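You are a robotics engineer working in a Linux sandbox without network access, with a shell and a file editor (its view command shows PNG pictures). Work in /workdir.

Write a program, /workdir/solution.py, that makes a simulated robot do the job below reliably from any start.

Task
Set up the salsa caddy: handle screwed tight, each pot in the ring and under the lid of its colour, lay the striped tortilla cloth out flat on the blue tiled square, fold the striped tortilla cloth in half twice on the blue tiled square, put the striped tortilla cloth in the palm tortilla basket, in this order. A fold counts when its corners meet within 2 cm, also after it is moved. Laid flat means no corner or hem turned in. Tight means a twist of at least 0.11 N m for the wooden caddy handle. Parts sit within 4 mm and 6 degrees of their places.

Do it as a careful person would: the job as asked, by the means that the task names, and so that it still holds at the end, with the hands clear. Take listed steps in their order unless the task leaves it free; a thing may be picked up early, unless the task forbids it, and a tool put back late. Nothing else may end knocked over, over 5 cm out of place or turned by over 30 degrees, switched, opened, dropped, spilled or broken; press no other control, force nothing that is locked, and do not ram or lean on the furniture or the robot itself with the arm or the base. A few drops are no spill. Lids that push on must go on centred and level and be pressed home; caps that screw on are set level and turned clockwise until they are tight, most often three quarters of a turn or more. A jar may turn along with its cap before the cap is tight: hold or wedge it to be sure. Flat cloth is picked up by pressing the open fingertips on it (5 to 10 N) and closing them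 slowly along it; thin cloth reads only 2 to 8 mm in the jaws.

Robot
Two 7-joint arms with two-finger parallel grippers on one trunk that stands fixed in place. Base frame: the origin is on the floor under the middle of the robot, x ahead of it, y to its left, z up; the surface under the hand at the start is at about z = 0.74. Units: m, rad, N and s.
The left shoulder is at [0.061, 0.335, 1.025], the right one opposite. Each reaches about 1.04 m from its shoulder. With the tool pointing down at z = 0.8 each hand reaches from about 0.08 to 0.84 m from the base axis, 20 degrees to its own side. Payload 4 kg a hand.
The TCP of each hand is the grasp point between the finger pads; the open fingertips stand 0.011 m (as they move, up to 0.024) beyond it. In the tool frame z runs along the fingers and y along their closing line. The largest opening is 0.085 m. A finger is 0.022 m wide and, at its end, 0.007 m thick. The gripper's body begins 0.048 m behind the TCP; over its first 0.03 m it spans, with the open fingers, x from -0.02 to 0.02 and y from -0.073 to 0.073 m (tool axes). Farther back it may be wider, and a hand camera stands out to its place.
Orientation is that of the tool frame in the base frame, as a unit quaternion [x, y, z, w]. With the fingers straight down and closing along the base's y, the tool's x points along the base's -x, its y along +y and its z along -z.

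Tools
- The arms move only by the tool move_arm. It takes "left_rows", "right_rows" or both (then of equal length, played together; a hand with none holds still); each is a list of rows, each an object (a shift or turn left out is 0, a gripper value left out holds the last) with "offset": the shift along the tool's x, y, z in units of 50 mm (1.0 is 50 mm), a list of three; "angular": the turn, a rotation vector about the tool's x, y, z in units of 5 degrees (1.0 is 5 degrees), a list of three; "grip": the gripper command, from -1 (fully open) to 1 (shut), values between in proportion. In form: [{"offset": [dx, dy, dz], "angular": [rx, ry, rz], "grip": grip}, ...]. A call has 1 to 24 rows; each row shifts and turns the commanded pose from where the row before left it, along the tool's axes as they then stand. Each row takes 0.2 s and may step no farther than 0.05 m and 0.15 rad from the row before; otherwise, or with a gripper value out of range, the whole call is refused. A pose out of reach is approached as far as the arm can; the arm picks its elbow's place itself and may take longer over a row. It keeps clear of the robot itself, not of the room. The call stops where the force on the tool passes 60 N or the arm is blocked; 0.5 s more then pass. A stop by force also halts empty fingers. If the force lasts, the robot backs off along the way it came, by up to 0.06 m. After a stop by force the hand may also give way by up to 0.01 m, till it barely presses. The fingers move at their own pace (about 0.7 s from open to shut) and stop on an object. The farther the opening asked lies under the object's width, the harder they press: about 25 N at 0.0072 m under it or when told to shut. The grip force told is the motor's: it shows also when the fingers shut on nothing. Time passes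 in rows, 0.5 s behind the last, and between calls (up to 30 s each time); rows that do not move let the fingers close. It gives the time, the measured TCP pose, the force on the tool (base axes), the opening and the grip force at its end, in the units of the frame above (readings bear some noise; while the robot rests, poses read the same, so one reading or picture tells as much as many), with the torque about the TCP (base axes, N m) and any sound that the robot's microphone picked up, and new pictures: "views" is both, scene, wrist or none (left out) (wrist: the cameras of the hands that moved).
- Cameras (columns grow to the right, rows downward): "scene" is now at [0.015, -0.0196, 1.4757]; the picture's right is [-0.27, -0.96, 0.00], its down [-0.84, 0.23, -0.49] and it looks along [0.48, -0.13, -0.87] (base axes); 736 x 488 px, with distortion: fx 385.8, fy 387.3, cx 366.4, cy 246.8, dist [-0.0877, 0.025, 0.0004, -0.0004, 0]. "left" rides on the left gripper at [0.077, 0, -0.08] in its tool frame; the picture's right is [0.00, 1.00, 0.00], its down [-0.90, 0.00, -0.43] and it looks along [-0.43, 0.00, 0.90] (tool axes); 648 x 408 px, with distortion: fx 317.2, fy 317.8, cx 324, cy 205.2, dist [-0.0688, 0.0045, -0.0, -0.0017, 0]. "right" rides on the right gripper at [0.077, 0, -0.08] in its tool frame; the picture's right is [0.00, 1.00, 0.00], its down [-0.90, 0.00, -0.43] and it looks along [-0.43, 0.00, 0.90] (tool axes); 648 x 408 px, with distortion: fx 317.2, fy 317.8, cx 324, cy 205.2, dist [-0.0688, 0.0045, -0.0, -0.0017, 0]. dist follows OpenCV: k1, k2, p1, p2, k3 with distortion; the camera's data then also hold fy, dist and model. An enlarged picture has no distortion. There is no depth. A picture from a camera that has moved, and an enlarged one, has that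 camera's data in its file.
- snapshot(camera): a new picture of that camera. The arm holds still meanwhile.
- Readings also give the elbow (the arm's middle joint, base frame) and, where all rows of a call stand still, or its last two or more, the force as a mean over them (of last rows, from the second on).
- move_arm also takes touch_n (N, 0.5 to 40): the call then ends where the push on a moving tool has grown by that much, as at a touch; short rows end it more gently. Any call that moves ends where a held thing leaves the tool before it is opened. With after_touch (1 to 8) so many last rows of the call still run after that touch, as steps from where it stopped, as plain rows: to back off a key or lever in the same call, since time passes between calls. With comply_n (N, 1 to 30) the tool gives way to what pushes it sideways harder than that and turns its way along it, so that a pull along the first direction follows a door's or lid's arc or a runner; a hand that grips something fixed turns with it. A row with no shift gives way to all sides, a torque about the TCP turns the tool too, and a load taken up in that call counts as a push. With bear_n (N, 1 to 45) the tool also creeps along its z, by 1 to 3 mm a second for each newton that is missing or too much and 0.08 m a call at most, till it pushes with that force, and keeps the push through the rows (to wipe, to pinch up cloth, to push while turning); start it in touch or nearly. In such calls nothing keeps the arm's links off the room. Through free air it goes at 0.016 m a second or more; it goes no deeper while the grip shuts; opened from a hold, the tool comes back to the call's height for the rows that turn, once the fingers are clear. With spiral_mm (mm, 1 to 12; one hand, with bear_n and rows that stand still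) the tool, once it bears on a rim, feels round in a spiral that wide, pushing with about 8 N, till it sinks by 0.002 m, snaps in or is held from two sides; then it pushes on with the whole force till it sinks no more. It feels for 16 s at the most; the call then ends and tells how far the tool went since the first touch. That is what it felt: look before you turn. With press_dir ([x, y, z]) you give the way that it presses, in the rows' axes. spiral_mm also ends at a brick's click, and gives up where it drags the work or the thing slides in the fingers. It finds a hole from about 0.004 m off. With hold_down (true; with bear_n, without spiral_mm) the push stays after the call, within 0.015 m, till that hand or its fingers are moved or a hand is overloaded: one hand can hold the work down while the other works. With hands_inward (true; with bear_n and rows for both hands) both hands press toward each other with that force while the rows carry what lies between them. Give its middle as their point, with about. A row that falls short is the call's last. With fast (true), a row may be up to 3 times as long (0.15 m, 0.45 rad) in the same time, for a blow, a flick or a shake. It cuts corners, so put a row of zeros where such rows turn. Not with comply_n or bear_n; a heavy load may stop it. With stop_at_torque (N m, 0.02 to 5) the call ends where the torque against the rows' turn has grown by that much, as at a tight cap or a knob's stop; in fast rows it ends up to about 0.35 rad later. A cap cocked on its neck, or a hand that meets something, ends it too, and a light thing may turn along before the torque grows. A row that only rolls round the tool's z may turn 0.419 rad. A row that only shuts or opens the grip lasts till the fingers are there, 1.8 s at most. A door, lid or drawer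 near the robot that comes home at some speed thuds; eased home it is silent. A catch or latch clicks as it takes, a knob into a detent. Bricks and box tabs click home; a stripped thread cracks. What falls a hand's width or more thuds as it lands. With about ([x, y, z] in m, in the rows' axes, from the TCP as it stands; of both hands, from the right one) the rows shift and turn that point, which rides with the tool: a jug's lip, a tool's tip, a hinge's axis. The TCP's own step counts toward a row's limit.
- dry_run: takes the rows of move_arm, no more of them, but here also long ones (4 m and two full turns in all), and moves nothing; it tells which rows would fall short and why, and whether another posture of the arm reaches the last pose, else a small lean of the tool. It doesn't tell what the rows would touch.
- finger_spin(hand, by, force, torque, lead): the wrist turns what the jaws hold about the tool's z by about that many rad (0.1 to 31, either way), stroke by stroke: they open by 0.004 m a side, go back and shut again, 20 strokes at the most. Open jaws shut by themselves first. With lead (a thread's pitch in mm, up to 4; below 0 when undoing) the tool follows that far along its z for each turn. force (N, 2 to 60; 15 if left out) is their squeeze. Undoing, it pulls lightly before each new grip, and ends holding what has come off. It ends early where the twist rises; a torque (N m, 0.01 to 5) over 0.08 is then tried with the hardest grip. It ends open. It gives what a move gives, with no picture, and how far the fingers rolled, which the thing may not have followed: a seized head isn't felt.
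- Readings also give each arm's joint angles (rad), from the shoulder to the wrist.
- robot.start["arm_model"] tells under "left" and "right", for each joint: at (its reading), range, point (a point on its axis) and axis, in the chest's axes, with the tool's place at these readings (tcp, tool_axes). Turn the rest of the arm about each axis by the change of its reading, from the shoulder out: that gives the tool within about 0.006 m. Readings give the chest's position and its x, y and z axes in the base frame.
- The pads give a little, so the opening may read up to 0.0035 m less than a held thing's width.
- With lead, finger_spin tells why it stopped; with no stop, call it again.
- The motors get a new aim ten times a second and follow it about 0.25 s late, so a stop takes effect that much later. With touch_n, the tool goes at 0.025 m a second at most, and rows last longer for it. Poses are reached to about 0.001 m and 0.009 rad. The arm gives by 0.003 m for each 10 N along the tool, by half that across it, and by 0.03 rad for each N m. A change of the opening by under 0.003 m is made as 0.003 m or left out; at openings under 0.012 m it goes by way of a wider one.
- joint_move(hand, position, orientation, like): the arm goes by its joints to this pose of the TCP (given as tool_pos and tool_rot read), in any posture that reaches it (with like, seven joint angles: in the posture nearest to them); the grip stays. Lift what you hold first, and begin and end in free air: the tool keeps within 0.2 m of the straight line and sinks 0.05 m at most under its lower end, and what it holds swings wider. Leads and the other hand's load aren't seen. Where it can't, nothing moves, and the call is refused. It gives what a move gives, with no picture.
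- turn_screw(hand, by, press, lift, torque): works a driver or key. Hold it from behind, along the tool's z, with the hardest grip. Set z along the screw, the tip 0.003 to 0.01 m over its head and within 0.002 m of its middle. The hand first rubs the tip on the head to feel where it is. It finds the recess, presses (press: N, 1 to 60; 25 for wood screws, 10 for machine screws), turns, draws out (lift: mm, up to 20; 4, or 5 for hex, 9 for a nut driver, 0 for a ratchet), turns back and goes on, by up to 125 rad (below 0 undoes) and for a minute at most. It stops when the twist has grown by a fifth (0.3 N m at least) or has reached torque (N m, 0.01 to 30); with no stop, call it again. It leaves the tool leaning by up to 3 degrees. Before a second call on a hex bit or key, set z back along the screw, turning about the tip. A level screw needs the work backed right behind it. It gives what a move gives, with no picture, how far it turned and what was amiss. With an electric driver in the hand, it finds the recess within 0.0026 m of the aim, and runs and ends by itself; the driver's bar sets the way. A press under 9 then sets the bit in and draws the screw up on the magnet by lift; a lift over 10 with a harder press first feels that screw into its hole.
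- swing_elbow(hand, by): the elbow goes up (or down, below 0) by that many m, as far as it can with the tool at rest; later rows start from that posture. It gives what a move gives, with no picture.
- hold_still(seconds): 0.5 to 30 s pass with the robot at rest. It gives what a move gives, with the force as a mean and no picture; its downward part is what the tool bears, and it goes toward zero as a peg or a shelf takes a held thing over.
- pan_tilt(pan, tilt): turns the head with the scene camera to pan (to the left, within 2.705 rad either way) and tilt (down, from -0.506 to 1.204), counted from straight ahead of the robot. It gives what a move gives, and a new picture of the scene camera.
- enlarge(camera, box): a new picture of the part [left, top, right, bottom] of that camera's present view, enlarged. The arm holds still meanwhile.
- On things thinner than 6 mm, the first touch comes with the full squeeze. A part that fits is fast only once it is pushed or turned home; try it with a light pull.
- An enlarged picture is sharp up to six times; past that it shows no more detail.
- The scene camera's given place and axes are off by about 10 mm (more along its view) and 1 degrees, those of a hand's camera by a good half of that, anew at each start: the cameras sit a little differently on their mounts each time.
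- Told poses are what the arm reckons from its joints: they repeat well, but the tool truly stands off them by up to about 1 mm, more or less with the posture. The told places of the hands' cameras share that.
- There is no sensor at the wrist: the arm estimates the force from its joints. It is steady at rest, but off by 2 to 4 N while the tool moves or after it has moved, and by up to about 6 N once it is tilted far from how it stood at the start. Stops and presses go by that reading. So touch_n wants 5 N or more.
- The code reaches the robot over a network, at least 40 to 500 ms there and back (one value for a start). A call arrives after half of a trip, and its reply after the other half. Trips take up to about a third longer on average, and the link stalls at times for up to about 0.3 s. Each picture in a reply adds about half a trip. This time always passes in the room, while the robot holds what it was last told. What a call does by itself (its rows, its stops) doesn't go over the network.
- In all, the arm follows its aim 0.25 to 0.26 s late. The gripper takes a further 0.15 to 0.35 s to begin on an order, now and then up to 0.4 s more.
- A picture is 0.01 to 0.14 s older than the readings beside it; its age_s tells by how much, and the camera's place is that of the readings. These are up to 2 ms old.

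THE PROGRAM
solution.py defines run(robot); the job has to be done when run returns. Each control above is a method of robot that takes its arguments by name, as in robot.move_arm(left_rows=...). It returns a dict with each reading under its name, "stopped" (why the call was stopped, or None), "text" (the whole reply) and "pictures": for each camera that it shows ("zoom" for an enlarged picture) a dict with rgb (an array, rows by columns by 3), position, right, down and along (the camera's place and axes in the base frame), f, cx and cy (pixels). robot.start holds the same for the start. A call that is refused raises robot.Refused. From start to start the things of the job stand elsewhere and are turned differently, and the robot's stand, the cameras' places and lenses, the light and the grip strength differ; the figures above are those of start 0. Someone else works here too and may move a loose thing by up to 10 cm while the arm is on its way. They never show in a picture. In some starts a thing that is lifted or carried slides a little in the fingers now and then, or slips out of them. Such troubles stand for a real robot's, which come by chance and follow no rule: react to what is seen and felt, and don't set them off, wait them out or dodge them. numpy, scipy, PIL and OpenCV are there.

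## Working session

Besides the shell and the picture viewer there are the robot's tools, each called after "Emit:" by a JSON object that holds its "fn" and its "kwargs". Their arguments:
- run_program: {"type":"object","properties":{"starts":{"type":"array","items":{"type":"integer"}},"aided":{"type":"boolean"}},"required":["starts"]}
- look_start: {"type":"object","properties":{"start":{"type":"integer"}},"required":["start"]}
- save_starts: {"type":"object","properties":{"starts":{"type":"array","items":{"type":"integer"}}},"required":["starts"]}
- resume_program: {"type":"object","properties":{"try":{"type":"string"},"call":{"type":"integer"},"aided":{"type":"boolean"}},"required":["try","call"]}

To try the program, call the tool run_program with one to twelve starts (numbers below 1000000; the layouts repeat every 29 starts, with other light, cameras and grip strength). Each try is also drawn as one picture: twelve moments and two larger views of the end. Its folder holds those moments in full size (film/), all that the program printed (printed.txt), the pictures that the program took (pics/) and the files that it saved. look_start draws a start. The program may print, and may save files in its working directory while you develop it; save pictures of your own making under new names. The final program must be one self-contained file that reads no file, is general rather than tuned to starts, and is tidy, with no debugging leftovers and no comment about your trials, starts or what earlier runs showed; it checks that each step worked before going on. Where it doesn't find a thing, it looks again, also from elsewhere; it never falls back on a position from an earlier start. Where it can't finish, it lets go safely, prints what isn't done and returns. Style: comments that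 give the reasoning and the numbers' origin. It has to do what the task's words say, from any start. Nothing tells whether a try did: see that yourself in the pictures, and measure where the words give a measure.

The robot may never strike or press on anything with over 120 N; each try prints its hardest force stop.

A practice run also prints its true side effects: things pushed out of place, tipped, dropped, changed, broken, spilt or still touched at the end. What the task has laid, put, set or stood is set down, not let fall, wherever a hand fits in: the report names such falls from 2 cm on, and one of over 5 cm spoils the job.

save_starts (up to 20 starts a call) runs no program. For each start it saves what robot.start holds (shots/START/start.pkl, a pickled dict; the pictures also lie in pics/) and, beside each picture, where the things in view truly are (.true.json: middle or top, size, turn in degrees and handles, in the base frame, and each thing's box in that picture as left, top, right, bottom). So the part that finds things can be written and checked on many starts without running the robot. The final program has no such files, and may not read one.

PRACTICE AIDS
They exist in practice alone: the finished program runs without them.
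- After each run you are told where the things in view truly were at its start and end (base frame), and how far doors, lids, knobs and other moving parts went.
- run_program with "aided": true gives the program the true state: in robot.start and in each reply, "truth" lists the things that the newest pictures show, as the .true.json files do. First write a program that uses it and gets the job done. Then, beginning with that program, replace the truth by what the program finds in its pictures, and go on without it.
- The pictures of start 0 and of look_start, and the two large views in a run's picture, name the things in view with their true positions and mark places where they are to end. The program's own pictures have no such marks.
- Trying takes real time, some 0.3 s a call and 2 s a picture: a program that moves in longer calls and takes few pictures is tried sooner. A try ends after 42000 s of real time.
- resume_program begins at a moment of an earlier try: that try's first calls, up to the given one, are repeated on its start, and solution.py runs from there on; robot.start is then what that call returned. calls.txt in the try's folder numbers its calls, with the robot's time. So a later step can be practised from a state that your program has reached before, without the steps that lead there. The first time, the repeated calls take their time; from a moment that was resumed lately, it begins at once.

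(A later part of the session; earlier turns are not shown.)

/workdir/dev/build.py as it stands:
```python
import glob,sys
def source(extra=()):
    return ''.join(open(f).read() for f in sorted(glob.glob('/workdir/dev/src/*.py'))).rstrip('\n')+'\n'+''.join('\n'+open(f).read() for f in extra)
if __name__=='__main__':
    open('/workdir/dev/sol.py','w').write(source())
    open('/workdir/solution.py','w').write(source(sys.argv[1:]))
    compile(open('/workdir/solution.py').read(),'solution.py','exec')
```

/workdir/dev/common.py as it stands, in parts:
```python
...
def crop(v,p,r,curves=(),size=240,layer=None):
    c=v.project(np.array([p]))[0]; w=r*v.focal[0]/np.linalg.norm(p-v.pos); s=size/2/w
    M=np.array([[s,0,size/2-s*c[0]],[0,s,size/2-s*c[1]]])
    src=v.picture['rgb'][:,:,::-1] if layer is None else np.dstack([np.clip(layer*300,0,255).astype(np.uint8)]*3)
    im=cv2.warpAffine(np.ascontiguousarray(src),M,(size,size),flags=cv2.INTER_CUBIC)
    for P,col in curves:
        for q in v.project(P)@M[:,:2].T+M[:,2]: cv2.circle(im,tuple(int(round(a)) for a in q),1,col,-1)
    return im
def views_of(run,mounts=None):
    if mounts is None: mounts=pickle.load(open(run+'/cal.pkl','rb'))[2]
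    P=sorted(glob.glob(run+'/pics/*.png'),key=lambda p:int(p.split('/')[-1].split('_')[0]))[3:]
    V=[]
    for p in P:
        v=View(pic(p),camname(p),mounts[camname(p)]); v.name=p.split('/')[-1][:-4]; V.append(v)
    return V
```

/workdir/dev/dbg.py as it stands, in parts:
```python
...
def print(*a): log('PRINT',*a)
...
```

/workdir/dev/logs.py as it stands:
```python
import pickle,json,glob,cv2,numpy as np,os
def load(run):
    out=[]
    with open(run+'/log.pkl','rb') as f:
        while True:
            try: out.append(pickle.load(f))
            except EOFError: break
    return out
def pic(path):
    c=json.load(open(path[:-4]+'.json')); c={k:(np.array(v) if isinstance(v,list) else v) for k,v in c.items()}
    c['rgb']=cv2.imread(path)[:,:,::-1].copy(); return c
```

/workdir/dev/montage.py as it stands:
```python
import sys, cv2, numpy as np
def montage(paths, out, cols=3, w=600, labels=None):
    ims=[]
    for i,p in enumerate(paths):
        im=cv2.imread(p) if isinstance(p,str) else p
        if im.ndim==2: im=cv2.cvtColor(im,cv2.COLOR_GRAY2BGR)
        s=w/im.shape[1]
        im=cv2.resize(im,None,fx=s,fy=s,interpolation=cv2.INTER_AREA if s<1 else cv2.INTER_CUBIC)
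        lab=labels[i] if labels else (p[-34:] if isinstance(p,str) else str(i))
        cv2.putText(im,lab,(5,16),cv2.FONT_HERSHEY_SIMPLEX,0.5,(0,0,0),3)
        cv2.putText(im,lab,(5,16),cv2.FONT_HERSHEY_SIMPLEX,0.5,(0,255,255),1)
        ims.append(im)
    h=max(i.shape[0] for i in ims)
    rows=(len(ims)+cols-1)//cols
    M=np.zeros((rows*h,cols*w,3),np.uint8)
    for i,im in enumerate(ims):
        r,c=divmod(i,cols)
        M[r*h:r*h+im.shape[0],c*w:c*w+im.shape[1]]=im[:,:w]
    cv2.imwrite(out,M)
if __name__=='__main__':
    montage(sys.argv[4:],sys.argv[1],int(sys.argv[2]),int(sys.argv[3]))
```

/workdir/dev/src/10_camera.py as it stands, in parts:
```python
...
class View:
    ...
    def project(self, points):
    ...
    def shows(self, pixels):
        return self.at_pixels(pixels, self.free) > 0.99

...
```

View /workdir/view/a.png

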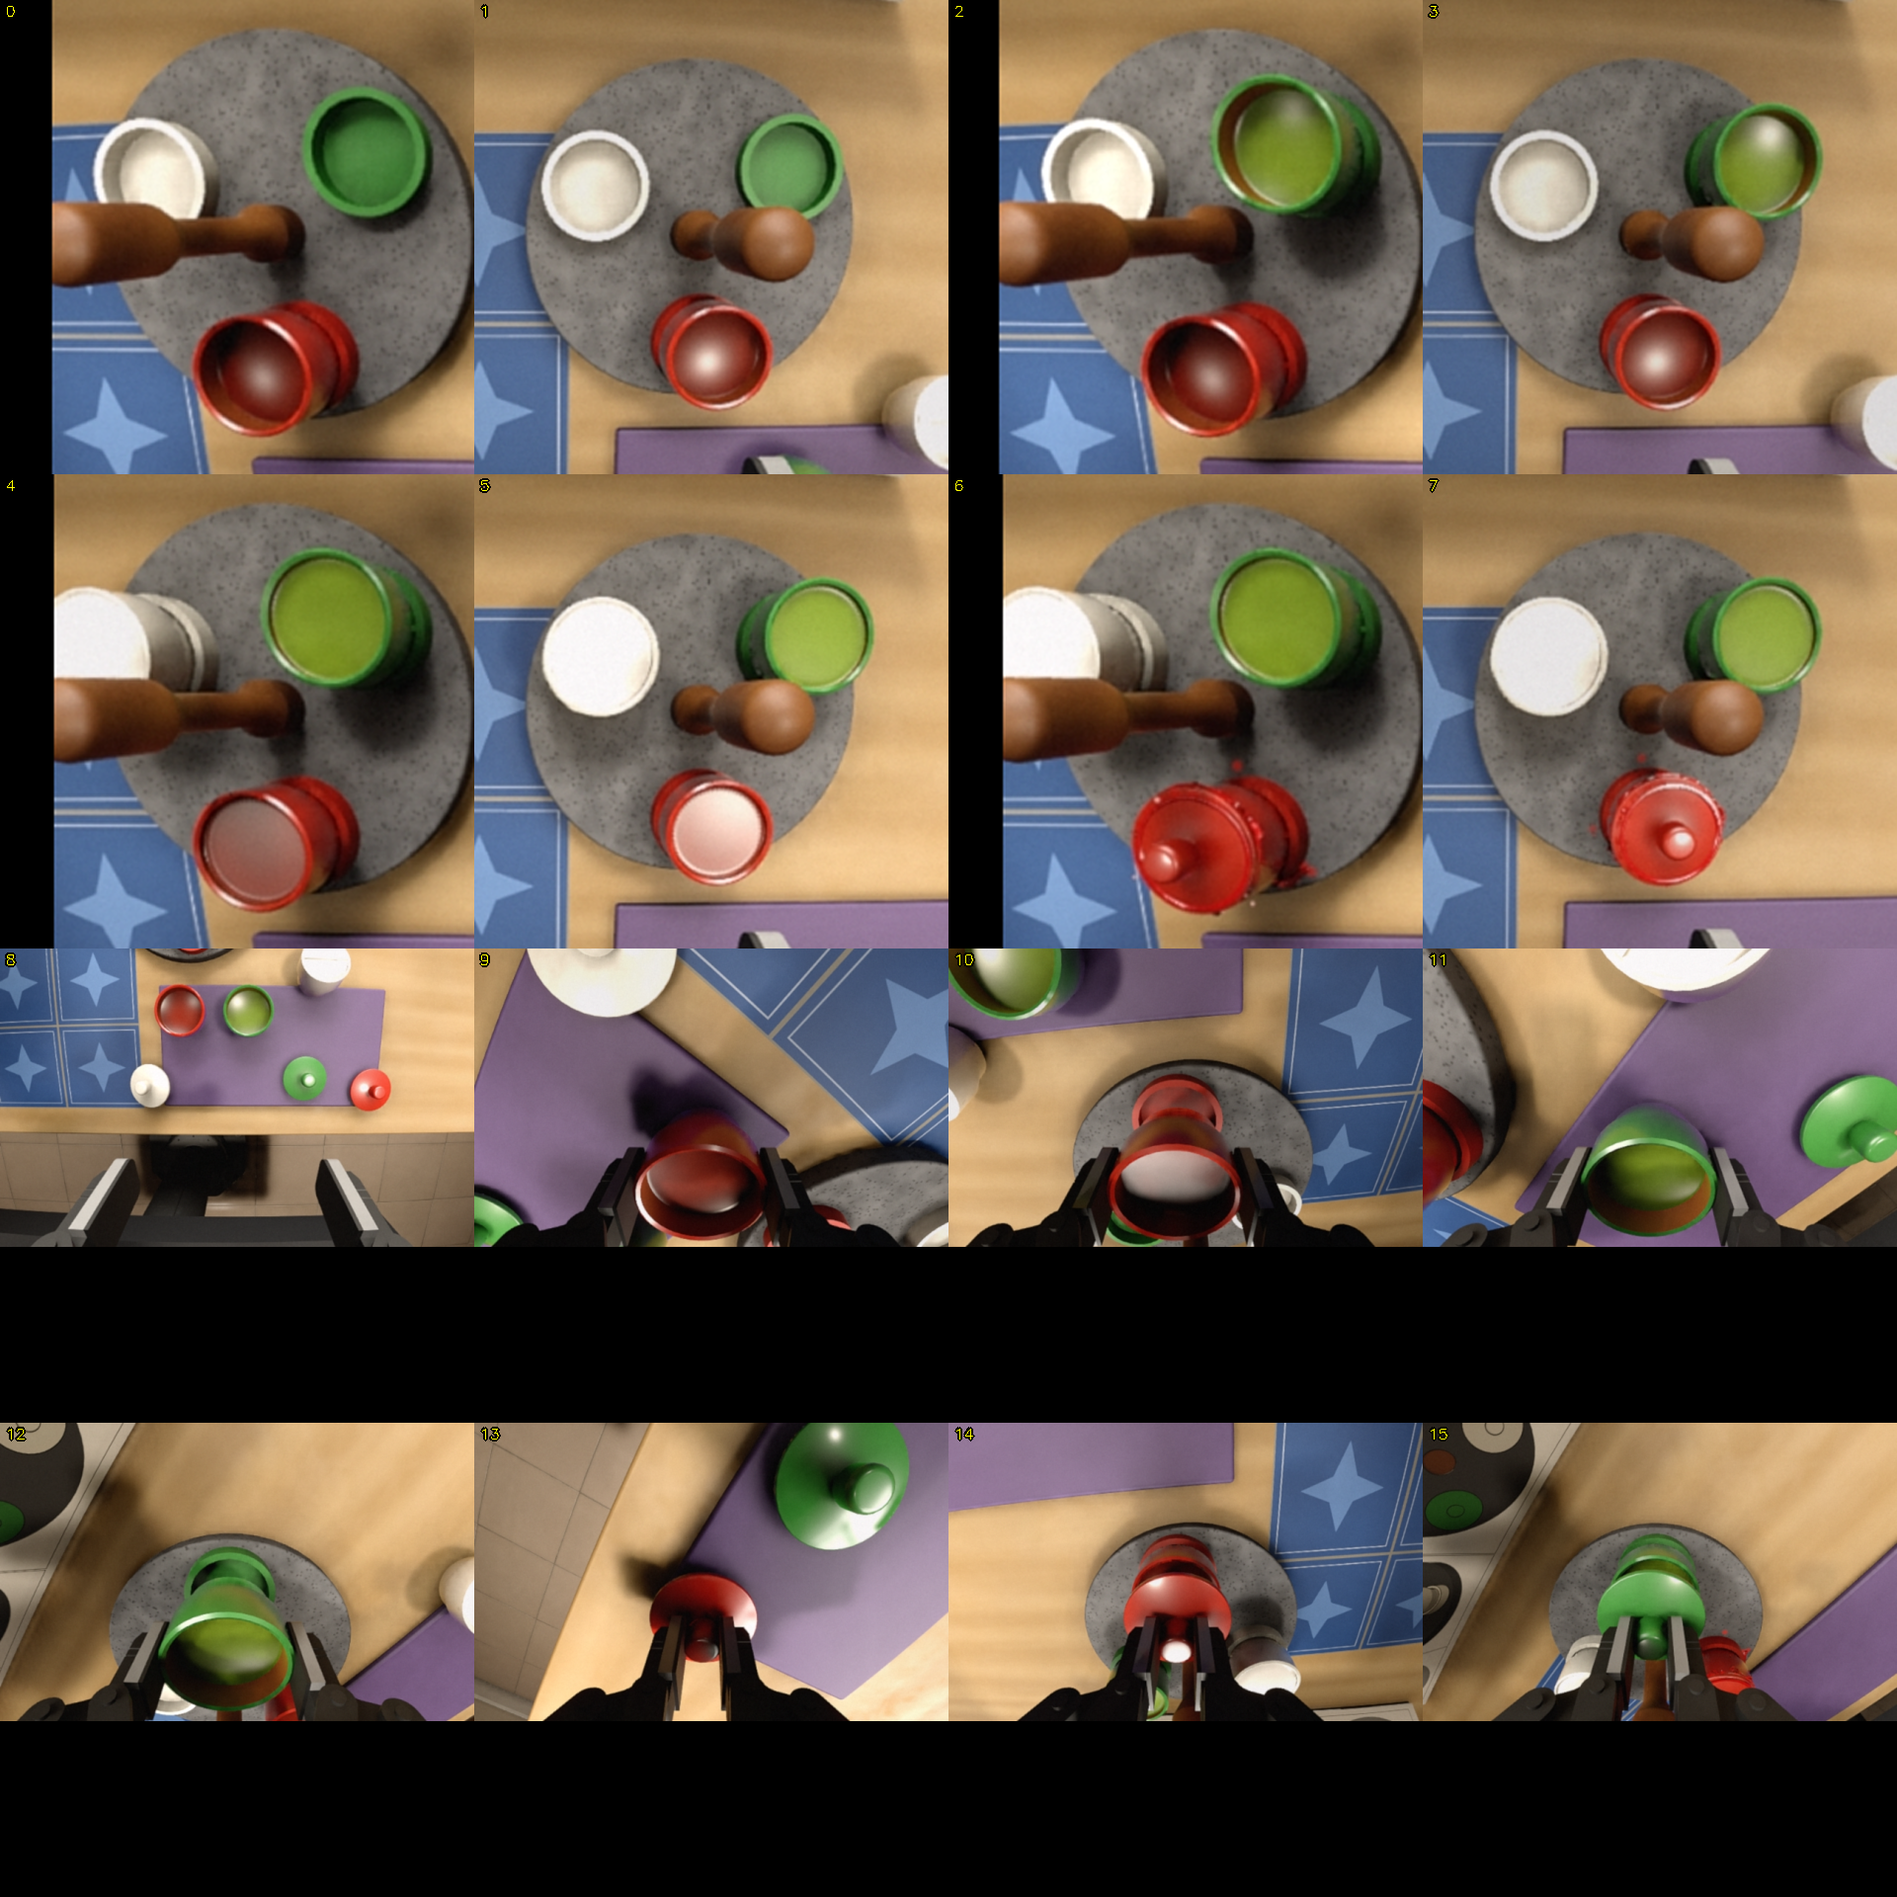

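```bash
cd /workdir/dev; cat > t_l2.py <<'E'
from common import *
run='/workdir/runs/010_start27'
V=views_of(run); D={int(v.name.split('_')[0]):v for v in V}
K=(170,172,174,176,181,185,189,198)
ims=[D[k].picture['rgb'][:,:,::-1].copy() for k in K]; L=[str(k) for k in K]
for r in ('010_start5','010_start16','010_start24','009_start24','009_start27','009_start16','009_start5','008_start3'):
    f=sorted(glob.glob(f'/workdir/runs/{r}/pics/*right.png'),key=lambda p:int(p.split('/')[-1].split('_')[0]))[-1]; ims.append(cv2.imread(f)); L.append(r)
montage(ims,'../view/a.png',4,480,L)
E
python3 t_l2.py; sed -n 178,212p ../runs/010_start27/out.txt | cut -c1-200
```

```text
  #145 snapshot right
NOTE layout stud [0.8 2.1] red pot s0.95 t1/0 e[ 0.6  1.9 -0.5] | green pot s0.94 t1/0 e[ 0.6  1.3 -0.8] | 0.80 H 0.89 loose rl0.95 gl0.96 wl0.92 wp0.99
  #146 move_arm t=353.7 real=366  r[6] p=[0.622, -0.2726, 0.966] F=[-0.6, 0.6, 0.5] Mz=0.04 o=0.0851 g=0.0 q7=0.258 e=[0.31, -0.2038, 1.338]  
  #147 snapshot right
  #148 move_arm t=355.0 real=367  r[3] p=[0.5333, -0.2249, 0.9566] F=[-0.1, 1.3, 0.2] Mz=-0.11 o=0.0851 g=0.2 q7=0.049 e=[0.184, -0.1709, 1.394]  
  #149 snapshot right
  #150 move_arm t=356.4 real=369  r[3] p=[0.5328, -0.3228, 0.9559] F=[-0.1, 1.0, 0.6] Mz=0.02 o=0.0851 g=0.1 q7=0.511 e=[0.2113, -0.254, 1.4101]  
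  #151 snapshot right
NOTE closer white pot s0.99 t19/18 e[ 0.5  0.9 -0. ] white pot s1.00 t18/18 e[ 1.1  1.1 -0.2]
  #152 move_arm t=358.2 real=371  r[1] p=[0.533, -0.3239, 0.9797] F=[0.6, 1.1, -0.6] Mz=-0.03 o=0.0851 g=0.1 q7=0.466 e=[0.1999, -0.2567, 1.4151]  
  #153 joint_move t=361.1 real=373 {'hand': 'right'} r[0] p=[0.4598, -0.3995, 1.0495] F=[0.8, 1.9, -0.1] Mz=-0.09 o=0.0851 g=0.1 q7=0.18 e=[0.1581, -0.3531, 1.4329]  
  #154 move_arm t=363.9 real=375  r[11] p=[0.587, -0.276, 0.8268] F=[0.0, 1.5, 1.8] Mz=0.0 o=0.0851 g=0.0 q7=0.735 e=[0.4079, -0.337, 1.261]  
  #155 snapshot right
NOTE stands white pot s0.99 t18/18 e[ 1.1  1.1 -0.2] 1.0 0.0009
  #156 move_arm t=366.0 real=378  r[4] p=[0.5782, -0.2751, 0.802] F=[1.0, 0.5, 2.7] Mz=0.1 o=0.0725 g=0.1 q7=0.728 e=[0.4099, -0.338, 1.259]  
  #157 move_arm t=367.3 real=379 {'touch_n': 8} r[4] p=[0.5736, -0.2754, 0.7844] F=[0.5, 1.6, 1.2] Mz=0.05 o=0.0725 g=0.2 q7=0.726 e=[0.4129, -0.3389, 1.254]  
  #158 move_arm t=369.9 real=382  r[4] p=[0.5736, -0.2753, 0.7845] F=[0.4, 1.6, 1.3] Mz=0.03 o=0.0568 g=25.6 q7=0.726 e=[0.4129, -0.3389, 1.254]  
  #159 snapshot right
NOTE held white pot s0.00 t18/18 e[ 0.5  1.7 -0.3] white pot s0.85 t17/18 e[-0.   2.   0.4]
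  #160 move_arm t=371.2 real=385  r[3] p=[0.5734, -0.2752, 0.803] F=[0.6, 2.6, -1.3] Mz=-0.09 o=0.0568 g=25.3 q7=0.726 e=[0.407, -0.3389, 1.263]  
  #161 move_arm t=376.8 real=408  r[24] p=[0.6356, -0.0206, 0.8275] F=[0.6, 1.9, -0.7] Mz=0.02 o=0.0568 g=25.4 q7=0.503 e=[0.3929, -0.1911, 1.2412]  
  #162 move_arm t=378.8 real=414  r[7] p=[0.7061, -0.0548, 0.8277] F=[0.0, 1.8, 0.4] Mz=-0.05 o=0.0568 g=25.3 q7=0.702 e=[0.4297, -0.2008, 1.1789]  
  #163 snapshot right
NOTE held white pot s0.00 t0/0 e[ 1.   1.3 -0.1] white pot s0.95 t1/0 e[ 0.   1.4 -0. ]
NOTE slide [-0.1266 -0.3535  0.5241] [-0.      0.2192 -0.    ]
NOTE stands red pot s0.95 t1/0 e[ 0.6  1.9 -0.5] 0.0 0.0
NOTE stands green pot s0.94 t1/0 e[ 0.6  1.3 -0.8] 0.0 0.0
NOTE stands white ring s0.80 t0 [ 0.7064 -0.0558  0.758 ] 0.5621 0.0006
  #164 move_arm t=379.7 real=418  r[1] p=[0.7058, -0.056, 0.8162] F=[-0.1, 1.2, -0.5] Mz=-0.03 o=0.0568 g=25.5 q7=0.7 e=[0.431, -0.1981, 1.1721]  
  #165 move_arm t=382.0 real=425 {'touch_n': 6} r[8] p=[0.7067, -0.0558, 0.7985] F=[-0.8, 1.3, 1.2] Mz=0.12 o=0.0568 g=26.0 q7=0.695 e=[0.4331, -0.1989, 1.1691] stopped in row 8 (right hand): the forc
NOTE seat white pot (0, 0) -0.0003
  #166 move_arm t=383.2 real=426  r[1] p=[0.7067, -0.0558, 0.7985] F=[-0.7, 1.2, 1.1] Mz=0.08 o=0.0725 g=0.1 q7=0.695 e=[0.4331, -0.1989, 1.1691]  
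  #167 move_arm t=385.2 real=428  r[7] p=[0.7062, -0.056, 0.94] F=[0.5, 2.2, 0.6] Mz=-0.05 o=0.0725 g=0.0 q7=0.705 e=[0.408, -0.2059, 1.2271]  
  #168 move_arm t=387.8 real=430  r[9] p=[0.4304, 0.0296, 0.9737] F=[-0.4, 0.3, 0.5] Mz=-0.08 o=0.0851 g=0.0 q7=-0.909 e=[0.1611, -0.182, 1.4059]  
  #169 snapshot right
```

View /workdir/view/a.png

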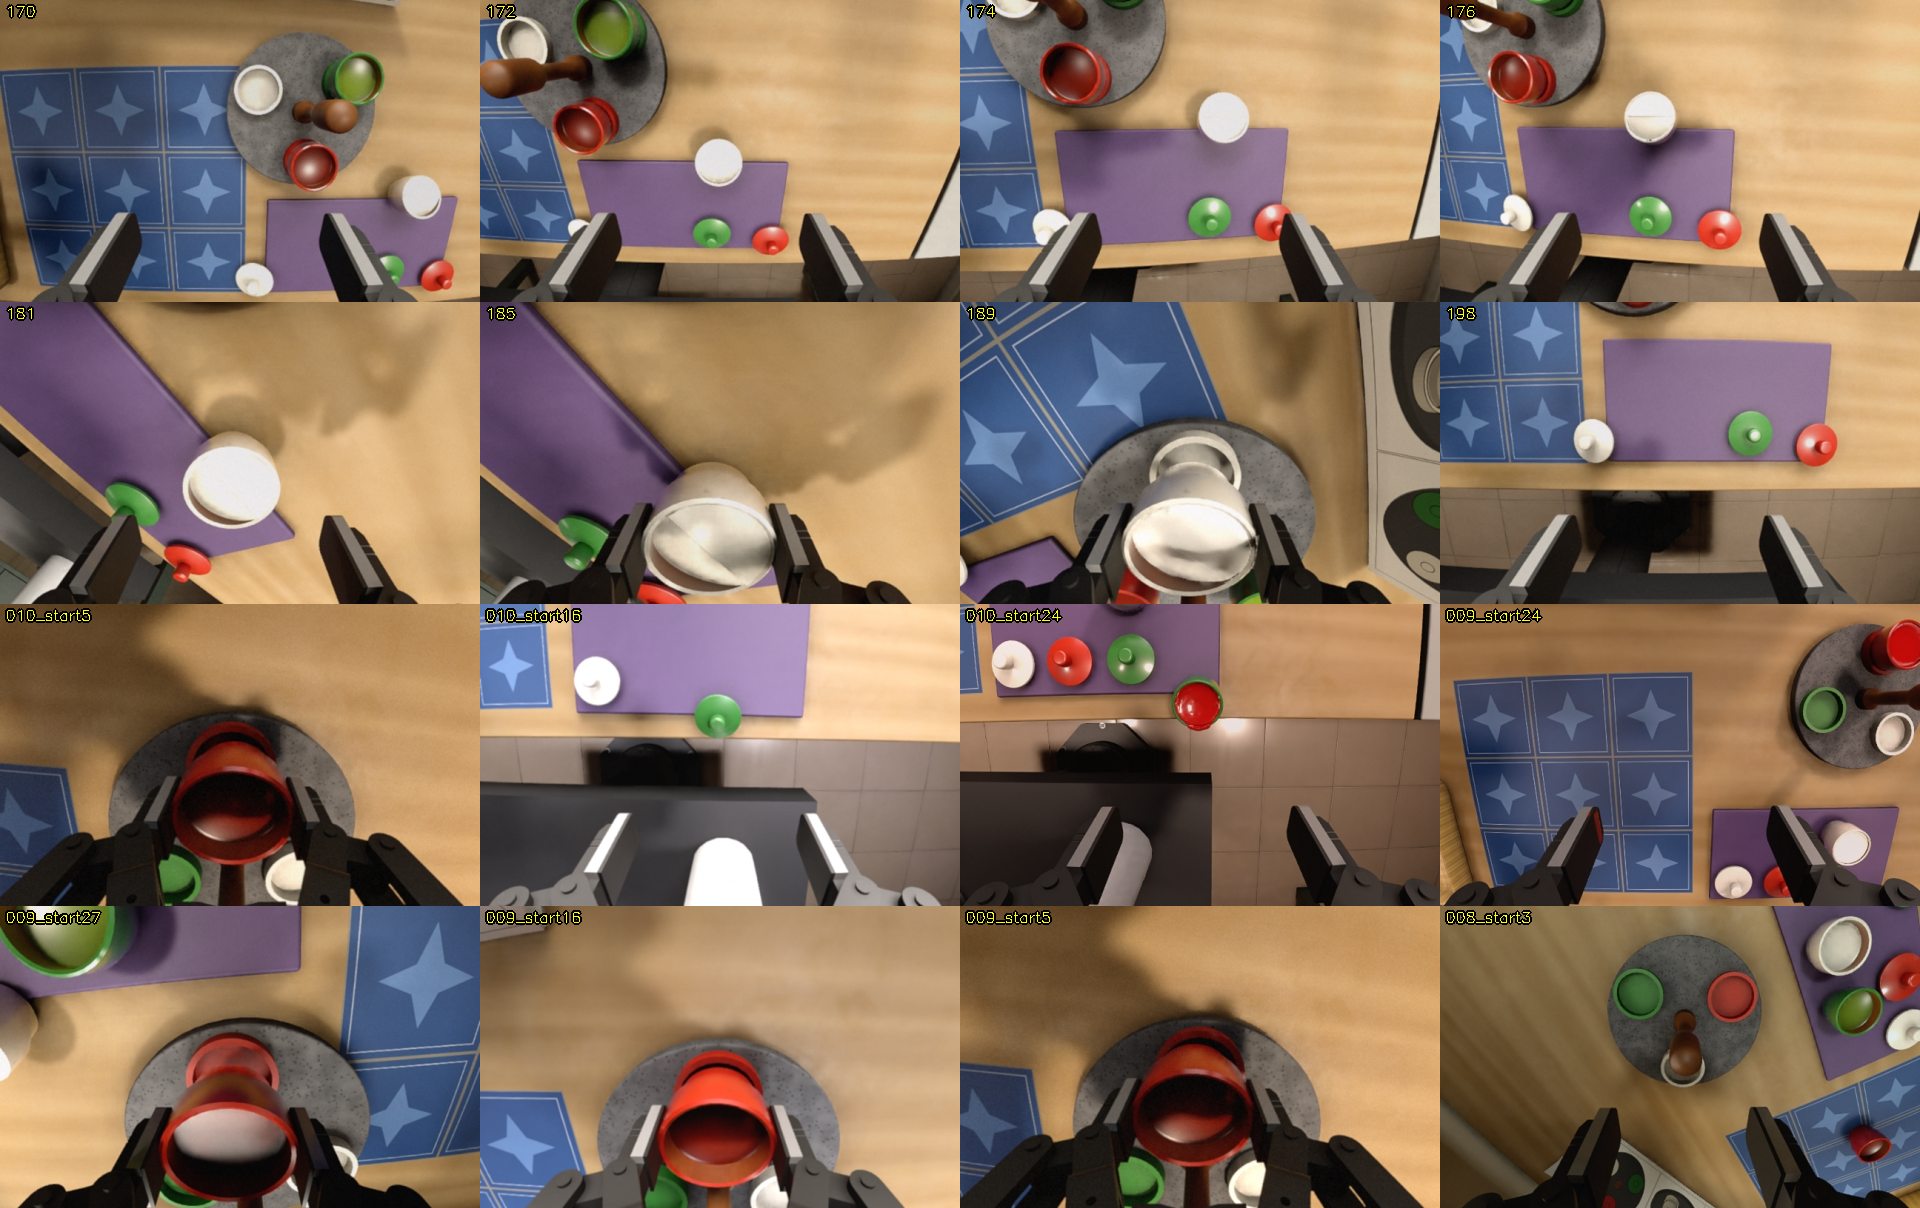

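```bash
cd /workdir/dev; for r in 010_start24 009_start24; do echo == $r; grep -n "green pot" ../runs/$r/out.txt | head -3 | cut -c1-150; n=$(grep -n "green pot" ../runs/$r/out.txt | head -1 | cut -d: -f1); sed -n "$((n-4)),$((n+22))p" ../runs/$r/out.txt | cut -c1-130; done; tail -n +183 ../runs/010_start27/calls.txt | head -8; cat > t_l2.py <<'E'
from common import *
ims=[];L=[]
for r in ('010_start24','009_start24'):
    run='/workdir/runs/'+r
    V=views_of(run); T=pickle.load(open(run+'/cal.pkl','rb'))[3]; c=np.array(T['green salsa pot']['centre'])
    W=[v for v in V if v.camera=='right' and v.shows(v.project(np.array([c])))[0]]
    for v in W[-16:]: ims.append(crop(v,c,0.06,size=240)); L.append(v.name)
montage(ims,'../view/a.png',8,240,L)
E
python3 t_l2.py
```

```text
== 010_start24
240:END green pot lid [0.322, -0.364, 0.763] 0 [0.748, 0.778]
END red salsa pot [0.664, -0.396, 0.779] 0 [0.758, 0.8]
END green salsa pot [0.274, -0.446, 0.767] 24 [0.735, 0.8]
END white cream pot [0.402, -0.365, 0.769] 0 [0.748, 0.79]
END red pot lid [0.323, -0.286, 0.763] 0 [0.748, 0.778]
END green pot lid [0.322, -0.364, 0.763] 0 [0.748, 0.778]
END white pot lid [0.323, -0.208, 0.763] 0 [0.748, 0.778]
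END wooden caddy handle [0.603, -0.378, 0.82] 0 [0.758, 0.882]
== 009_start24
39:NOTE layout stud [0.  0.3] [] [np.float64(0.68), np.float64(0.71), np.float64(0.93)] brown handle s0.76 t0/0 e[0.4 0.2 0.7] | red lid s1.00 t1/0 e[
70:NOTE layout stud [ 0.2 -0.4] [] [np.float64(0.77), np.float64(0.8), np.float64(0.99)] brown handle s1.00 t0/0 e[ 1.  -0.  -0.4] | red lid s1.00 t1/
99:NOTE layout stud [ 0.7 -0.3] [] [np.float64(0.97), np.float64(0.72), np.float64(0.99)] brown handle s1.00 t0/0 e[ 1.5 -0.1 -0.1] | red lid s1.00 t1
  #34 move_arm t=72.7 real=65  r[4] p=[0.4418, -0.2696, 0.9742] F=[0.0, -0.5, 0.6] Mz=-0.07 o=0.0851 g=0.0 q7=-0.166 e=[0.104, -0.
  #35 snapshot right
  #36 move_arm t=74.5 real=67  r[4] p=[0.5308, -0.1294, 0.9734] F=[-0.7, -0.2, 1.6] Mz=-0.07 o=0.0851 g=0.2 q7=-0.445 e=[0.195, -0
  #37 snapshot right
NOTE layout stud [0.  0.3] [] [np.float64(0.68), np.float64(0.71), np.float64(0.93)] brown handle s0.76 t0/0 e[0.4 0.2 0.7] | red 
  #38 move_arm t=80.5 real=75  r[9] p=[0.3926, -0.4442, 0.8966] F=[0.3, -1.9, 1.4] Mz=-0.08 o=0.0851 g=0.0 q7=0.185 e=[0.1922, -0.
  #39 snapshot right
NOTE stands brown handle s0.76 t0/0 e[0.4 0.2 0.7] 0.7667 0.0003
  #40 move_arm t=82.9 real=77  r[3] p=[0.3926, -0.4426, 0.873] F=[-0.7, -1.8, 2.0] Mz=-0.01 o=0.0502 g=0.1 q7=0.209 e=[0.209, -0.3
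  #41 move_arm t=84.6 real=78 {'touch_n': 8} r[5] p=[0.3928, -0.4432, 0.8523] F=[-0.2, -1.4, 1.0] Mz=-0.07 o=0.0502 g=0.0 q7=0.243
  #42 move_arm t=87.2 real=80  r[4] p=[0.3929, -0.4431, 0.8528] F=[-0.3, -1.6, 1.4] Mz=-0.07 o=0.0281 g=21.4 q7=0.241 e=[0.2282, -
  #43 move_arm t=89.3 real=83  r[3] p=[0.3924, -0.4424, 0.8709] F=[0.1, -0.7, 0.5] Mz=-0.17 o=0.0281 g=21.8 q7=0.215 e=[0.2131, -0
  #44 move_arm t=93.3 real=88  r[16] p=[0.6039, -0.3779, 0.8898] F=[-0.3, -0.1, 1.4] Mz=-0.07 o=0.0281 g=21.6 q7=0.154 e=[0.332, -
  #45 snapshot right
NOTE held brown handle s0.00 t1/0 e[ 0.6 -0.1  0.7] brown handle s1.00 t1/0 e[ 1.7 -0.5  1.1]
NOTE stands red ring s0.68 t0 [ 0.6641 -0.3963  0.758 ] 1.0 0.0009
NOTE stands green ring s0.71 t0 [ 0.5878 -0.3153  0.758 ] 0.7544 0.0026
NOTE stands white ring s0.93 t0 [ 0.5572 -0.4215  0.758 ] 0.8122 0.0007
  #46 move_arm t=94.8 real=91  r[2] p=[0.6014, -0.3779, 0.8807] F=[-1.4, 0.0, 2.4] Mz=0.01 o=0.0281 g=22.0 q7=0.171 e=[0.333, -0.3
  #47 move_arm t=96.8 real=94 {'touch_n': 6} r[9] p=[0.6034, -0.3774, 0.8677] F=[2.3, 0.1, 2.4] Mz=-0.14 o=0.0281 g=21.6 q7=0.173 
NOTE peck (0, 0) 0.006
  #48 move_arm t=98.3 real=96  r[1] p=[0.6016, -0.3776, 0.8679] F=[-1.1, -0.1, 1.6] Mz=-0.07 o=0.0498 g=0.0 q7=0.173 e=[0.3369, -0
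  #49 move_arm t=100.0 real=97  r[5] p=[0.6017, -0.3774, 0.9405] F=[-0.7, -0.3, -0.1] Mz=-0.13 o=0.0498 g=0.1 q7=0.147 e=[0.3109, 
  #50 move_arm t=103.4 real=100  r[10] p=[0.332, -0.0706, 0.9726] F=[0.0, -0.4, 1.3] Mz=-0.08 o=0.0851 g=0.1 q7=-1.052 e=[0.097, -
  #51 snapshot right
  #52 move_arm t=105.6 real=103  r[5] p=[0.3109, -0.27, 0.9746] F=[0.5, 0.0, 1.9] Mz=-0.09 o=0.0851 g=0.0 q7=-0.59 e=[-0.001, -0.4
  #53 snapshot right
183 408.3 s move_arm
184 411.4 s move_arm
185 411.5 s snapshot
186 412.7 s move_arm
187 418.1 s move_arm
188 419.1 s move_arm
189 419.1 s snapshot
190 420.0 s move_arm
```

View /workdir/view/a.png

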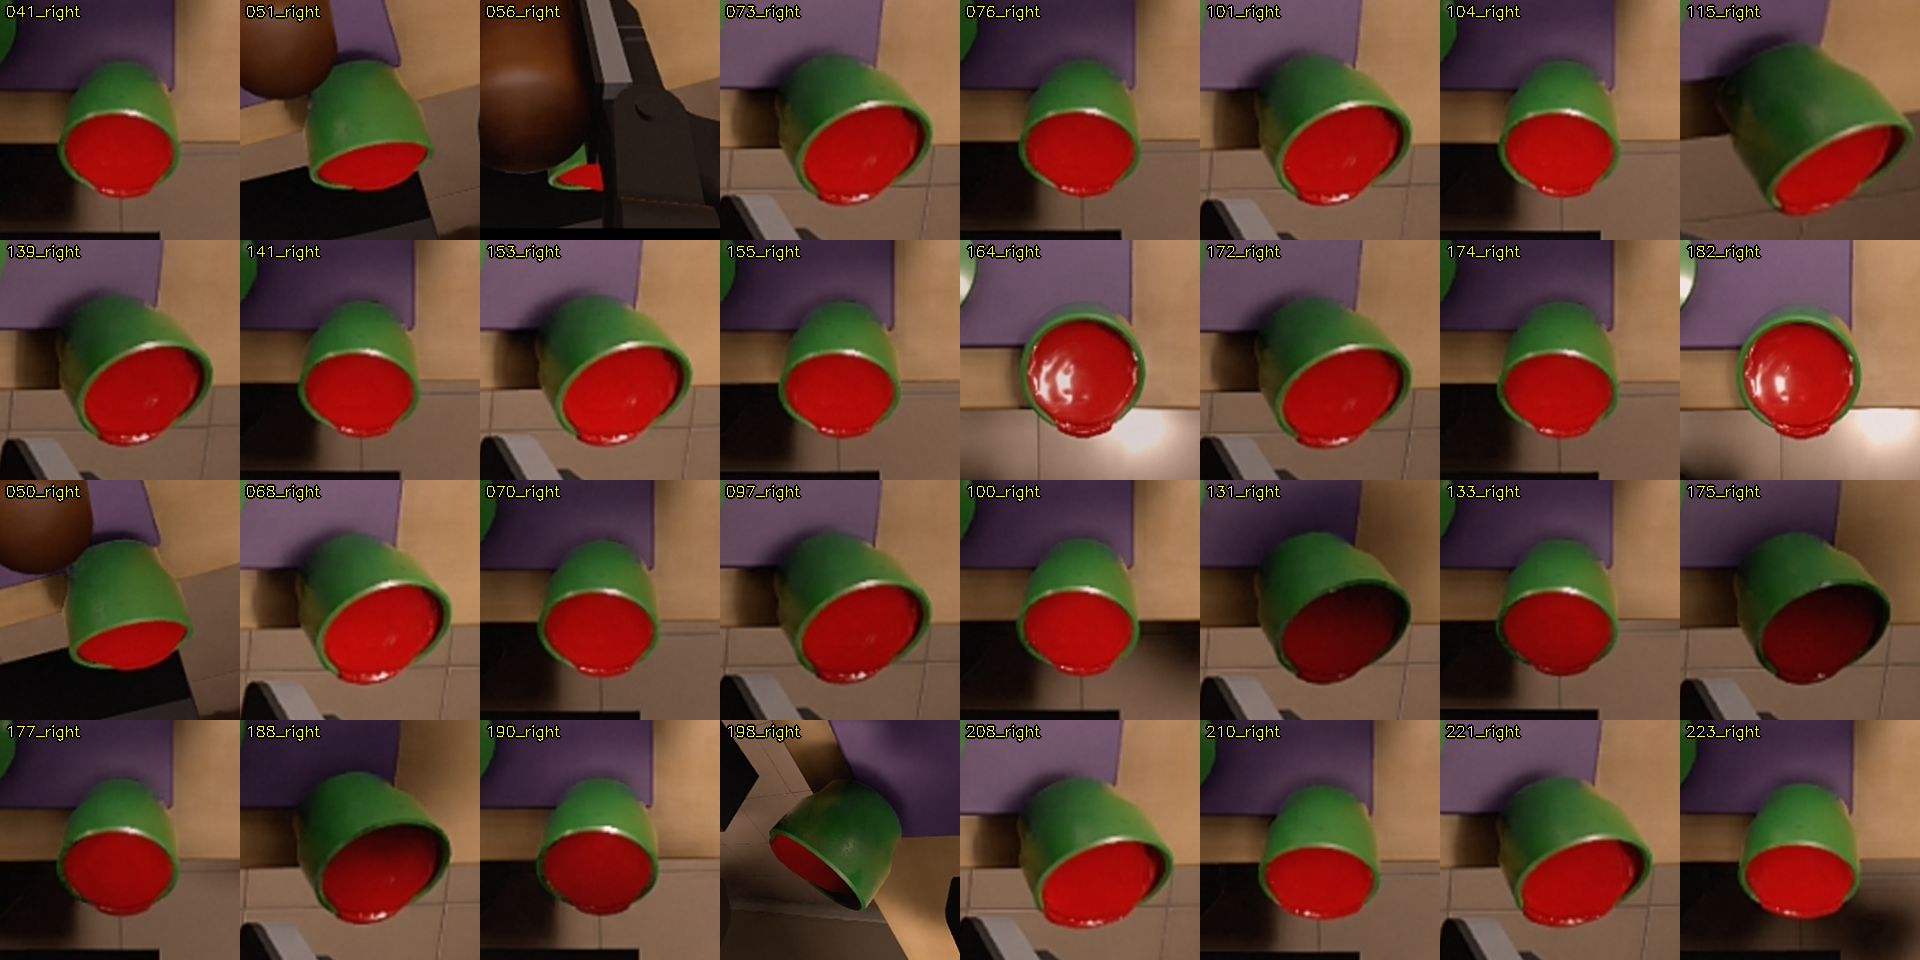

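```bash
cd /workdir; python3 - <<'E'
import json,glob
for s in range(40):
    T={}
    for f in glob.glob(f'/workdir/shots/{s}/**/*.true.json',recursive=True):
        d=json.load(open(f)); d=d if isinstance(d,list) else d.get('things',d)
        for t in d: T[t['name']]=t
    o=[(n,t.get('tilt')) for n,t in T.items() if 'pot' in n and (t.get('tilt') or 0)>2]
    if o: print(s,o)
print(T['red salsa pot'])
E
cd dev; python3 - <<'E'
from common import *
for r in ('010_start27','010_start24'):
    last={}
    for n,name,rep in load('/workdir/runs/'+r):
        for t in rep.get('truth') or []:
            x={k:v for k,v in t.items() if k not in('name','centre','box','size','turn','foot_top_z','tilt','top','handles','axis','up')}
            if 'pot' in t['name'] and 'lid' not in t['name'] or 'spil' in str(t):
                if last.get(t['name'])!=list(x): print(r,n,t)
                last[t['name']]=list(x)
E
```

```text
1 [('white pot lid', 13)]
7 [('red salsa pot', 12)]
8 [('red salsa pot', 15), ('white pot lid', 19)]
10 [('white pot lid', 21)]
12 [('white pot lid', 15)]
13 [('green pot lid', 18)]
15 [('green salsa pot', 15), ('white pot lid', 19)]
16 [('green pot lid', 24)]
18 [('red salsa pot', 13), ('red pot lid', 19)]
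23 [('green pot lid', 16)]
24 [('red salsa pot', 14), ('green salsa pot', 24)]
27 [('white cream pot', 18), ('white pot lid', 13)]
28 [('white cream pot', 16)]
30 [('white pot lid', 13)]
36 [('red salsa pot', 12)]
37 [('red salsa pot', 15), ('white pot lid', 19)]
39 [('white pot lid', 21)]
{'name': 'red salsa pot', 'centre': [0.432, -0.148, 0.761], 'size': [0.057, 0.056, 0.042], 'yaw': 47.0, 'tilt': 0, 'foot_top_z': [0.74, 0.782], 'box': [-10, 29, 70, 97]}
010_start27 0 {'name': 'red salsa pot', 'centre': [0.515, -0.111, 0.769], 'size': [0.057, 0.056, 0.042], 'yaw': -90.0, 'tilt': 0, 'foot_top_z': [0.748, 0.79]}
010_start27 0 {'name': 'green salsa pot', 'centre': [0.515, -0.189, 0.769], 'size': [0.057, 0.056, 0.042], 'yaw': -90.0, 'tilt': 0, 'foot_top_z': [0.748, 0.79]}
010_start27 0 {'name': 'white cream pot', 'centre': [0.566, -0.276, 0.766], 'size': [0.057, 0.056, 0.042], 'yaw': 142.0, 'tilt': 18, 'foot_top_z': [0.734, 0.799]}
010_start24 0 {'name': 'red salsa pot', 'centre': [0.461, -0.173, 0.765], 'size': [0.057, 0.056, 0.042], 'yaw': 123.0, 'tilt': 14, 'foot_top_z': [0.735, 0.795]}
010_start24 0 {'name': 'green salsa pot', 'centre': [0.274, -0.446, 0.767], 'size': [0.057, 0.056, 0.042], 'yaw': -102.0, 'tilt': 24, 'foot_top_z': [0.735, 0.8]}
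010_start24 0 {'name': 'white cream pot', 'centre': [0.402, -0.365, 0.769], 'size': [0.057, 0.056, 0.042], 'yaw': -90.0, 'tilt': 0, 'foot_top_z': [0.748, 0.79]}
```

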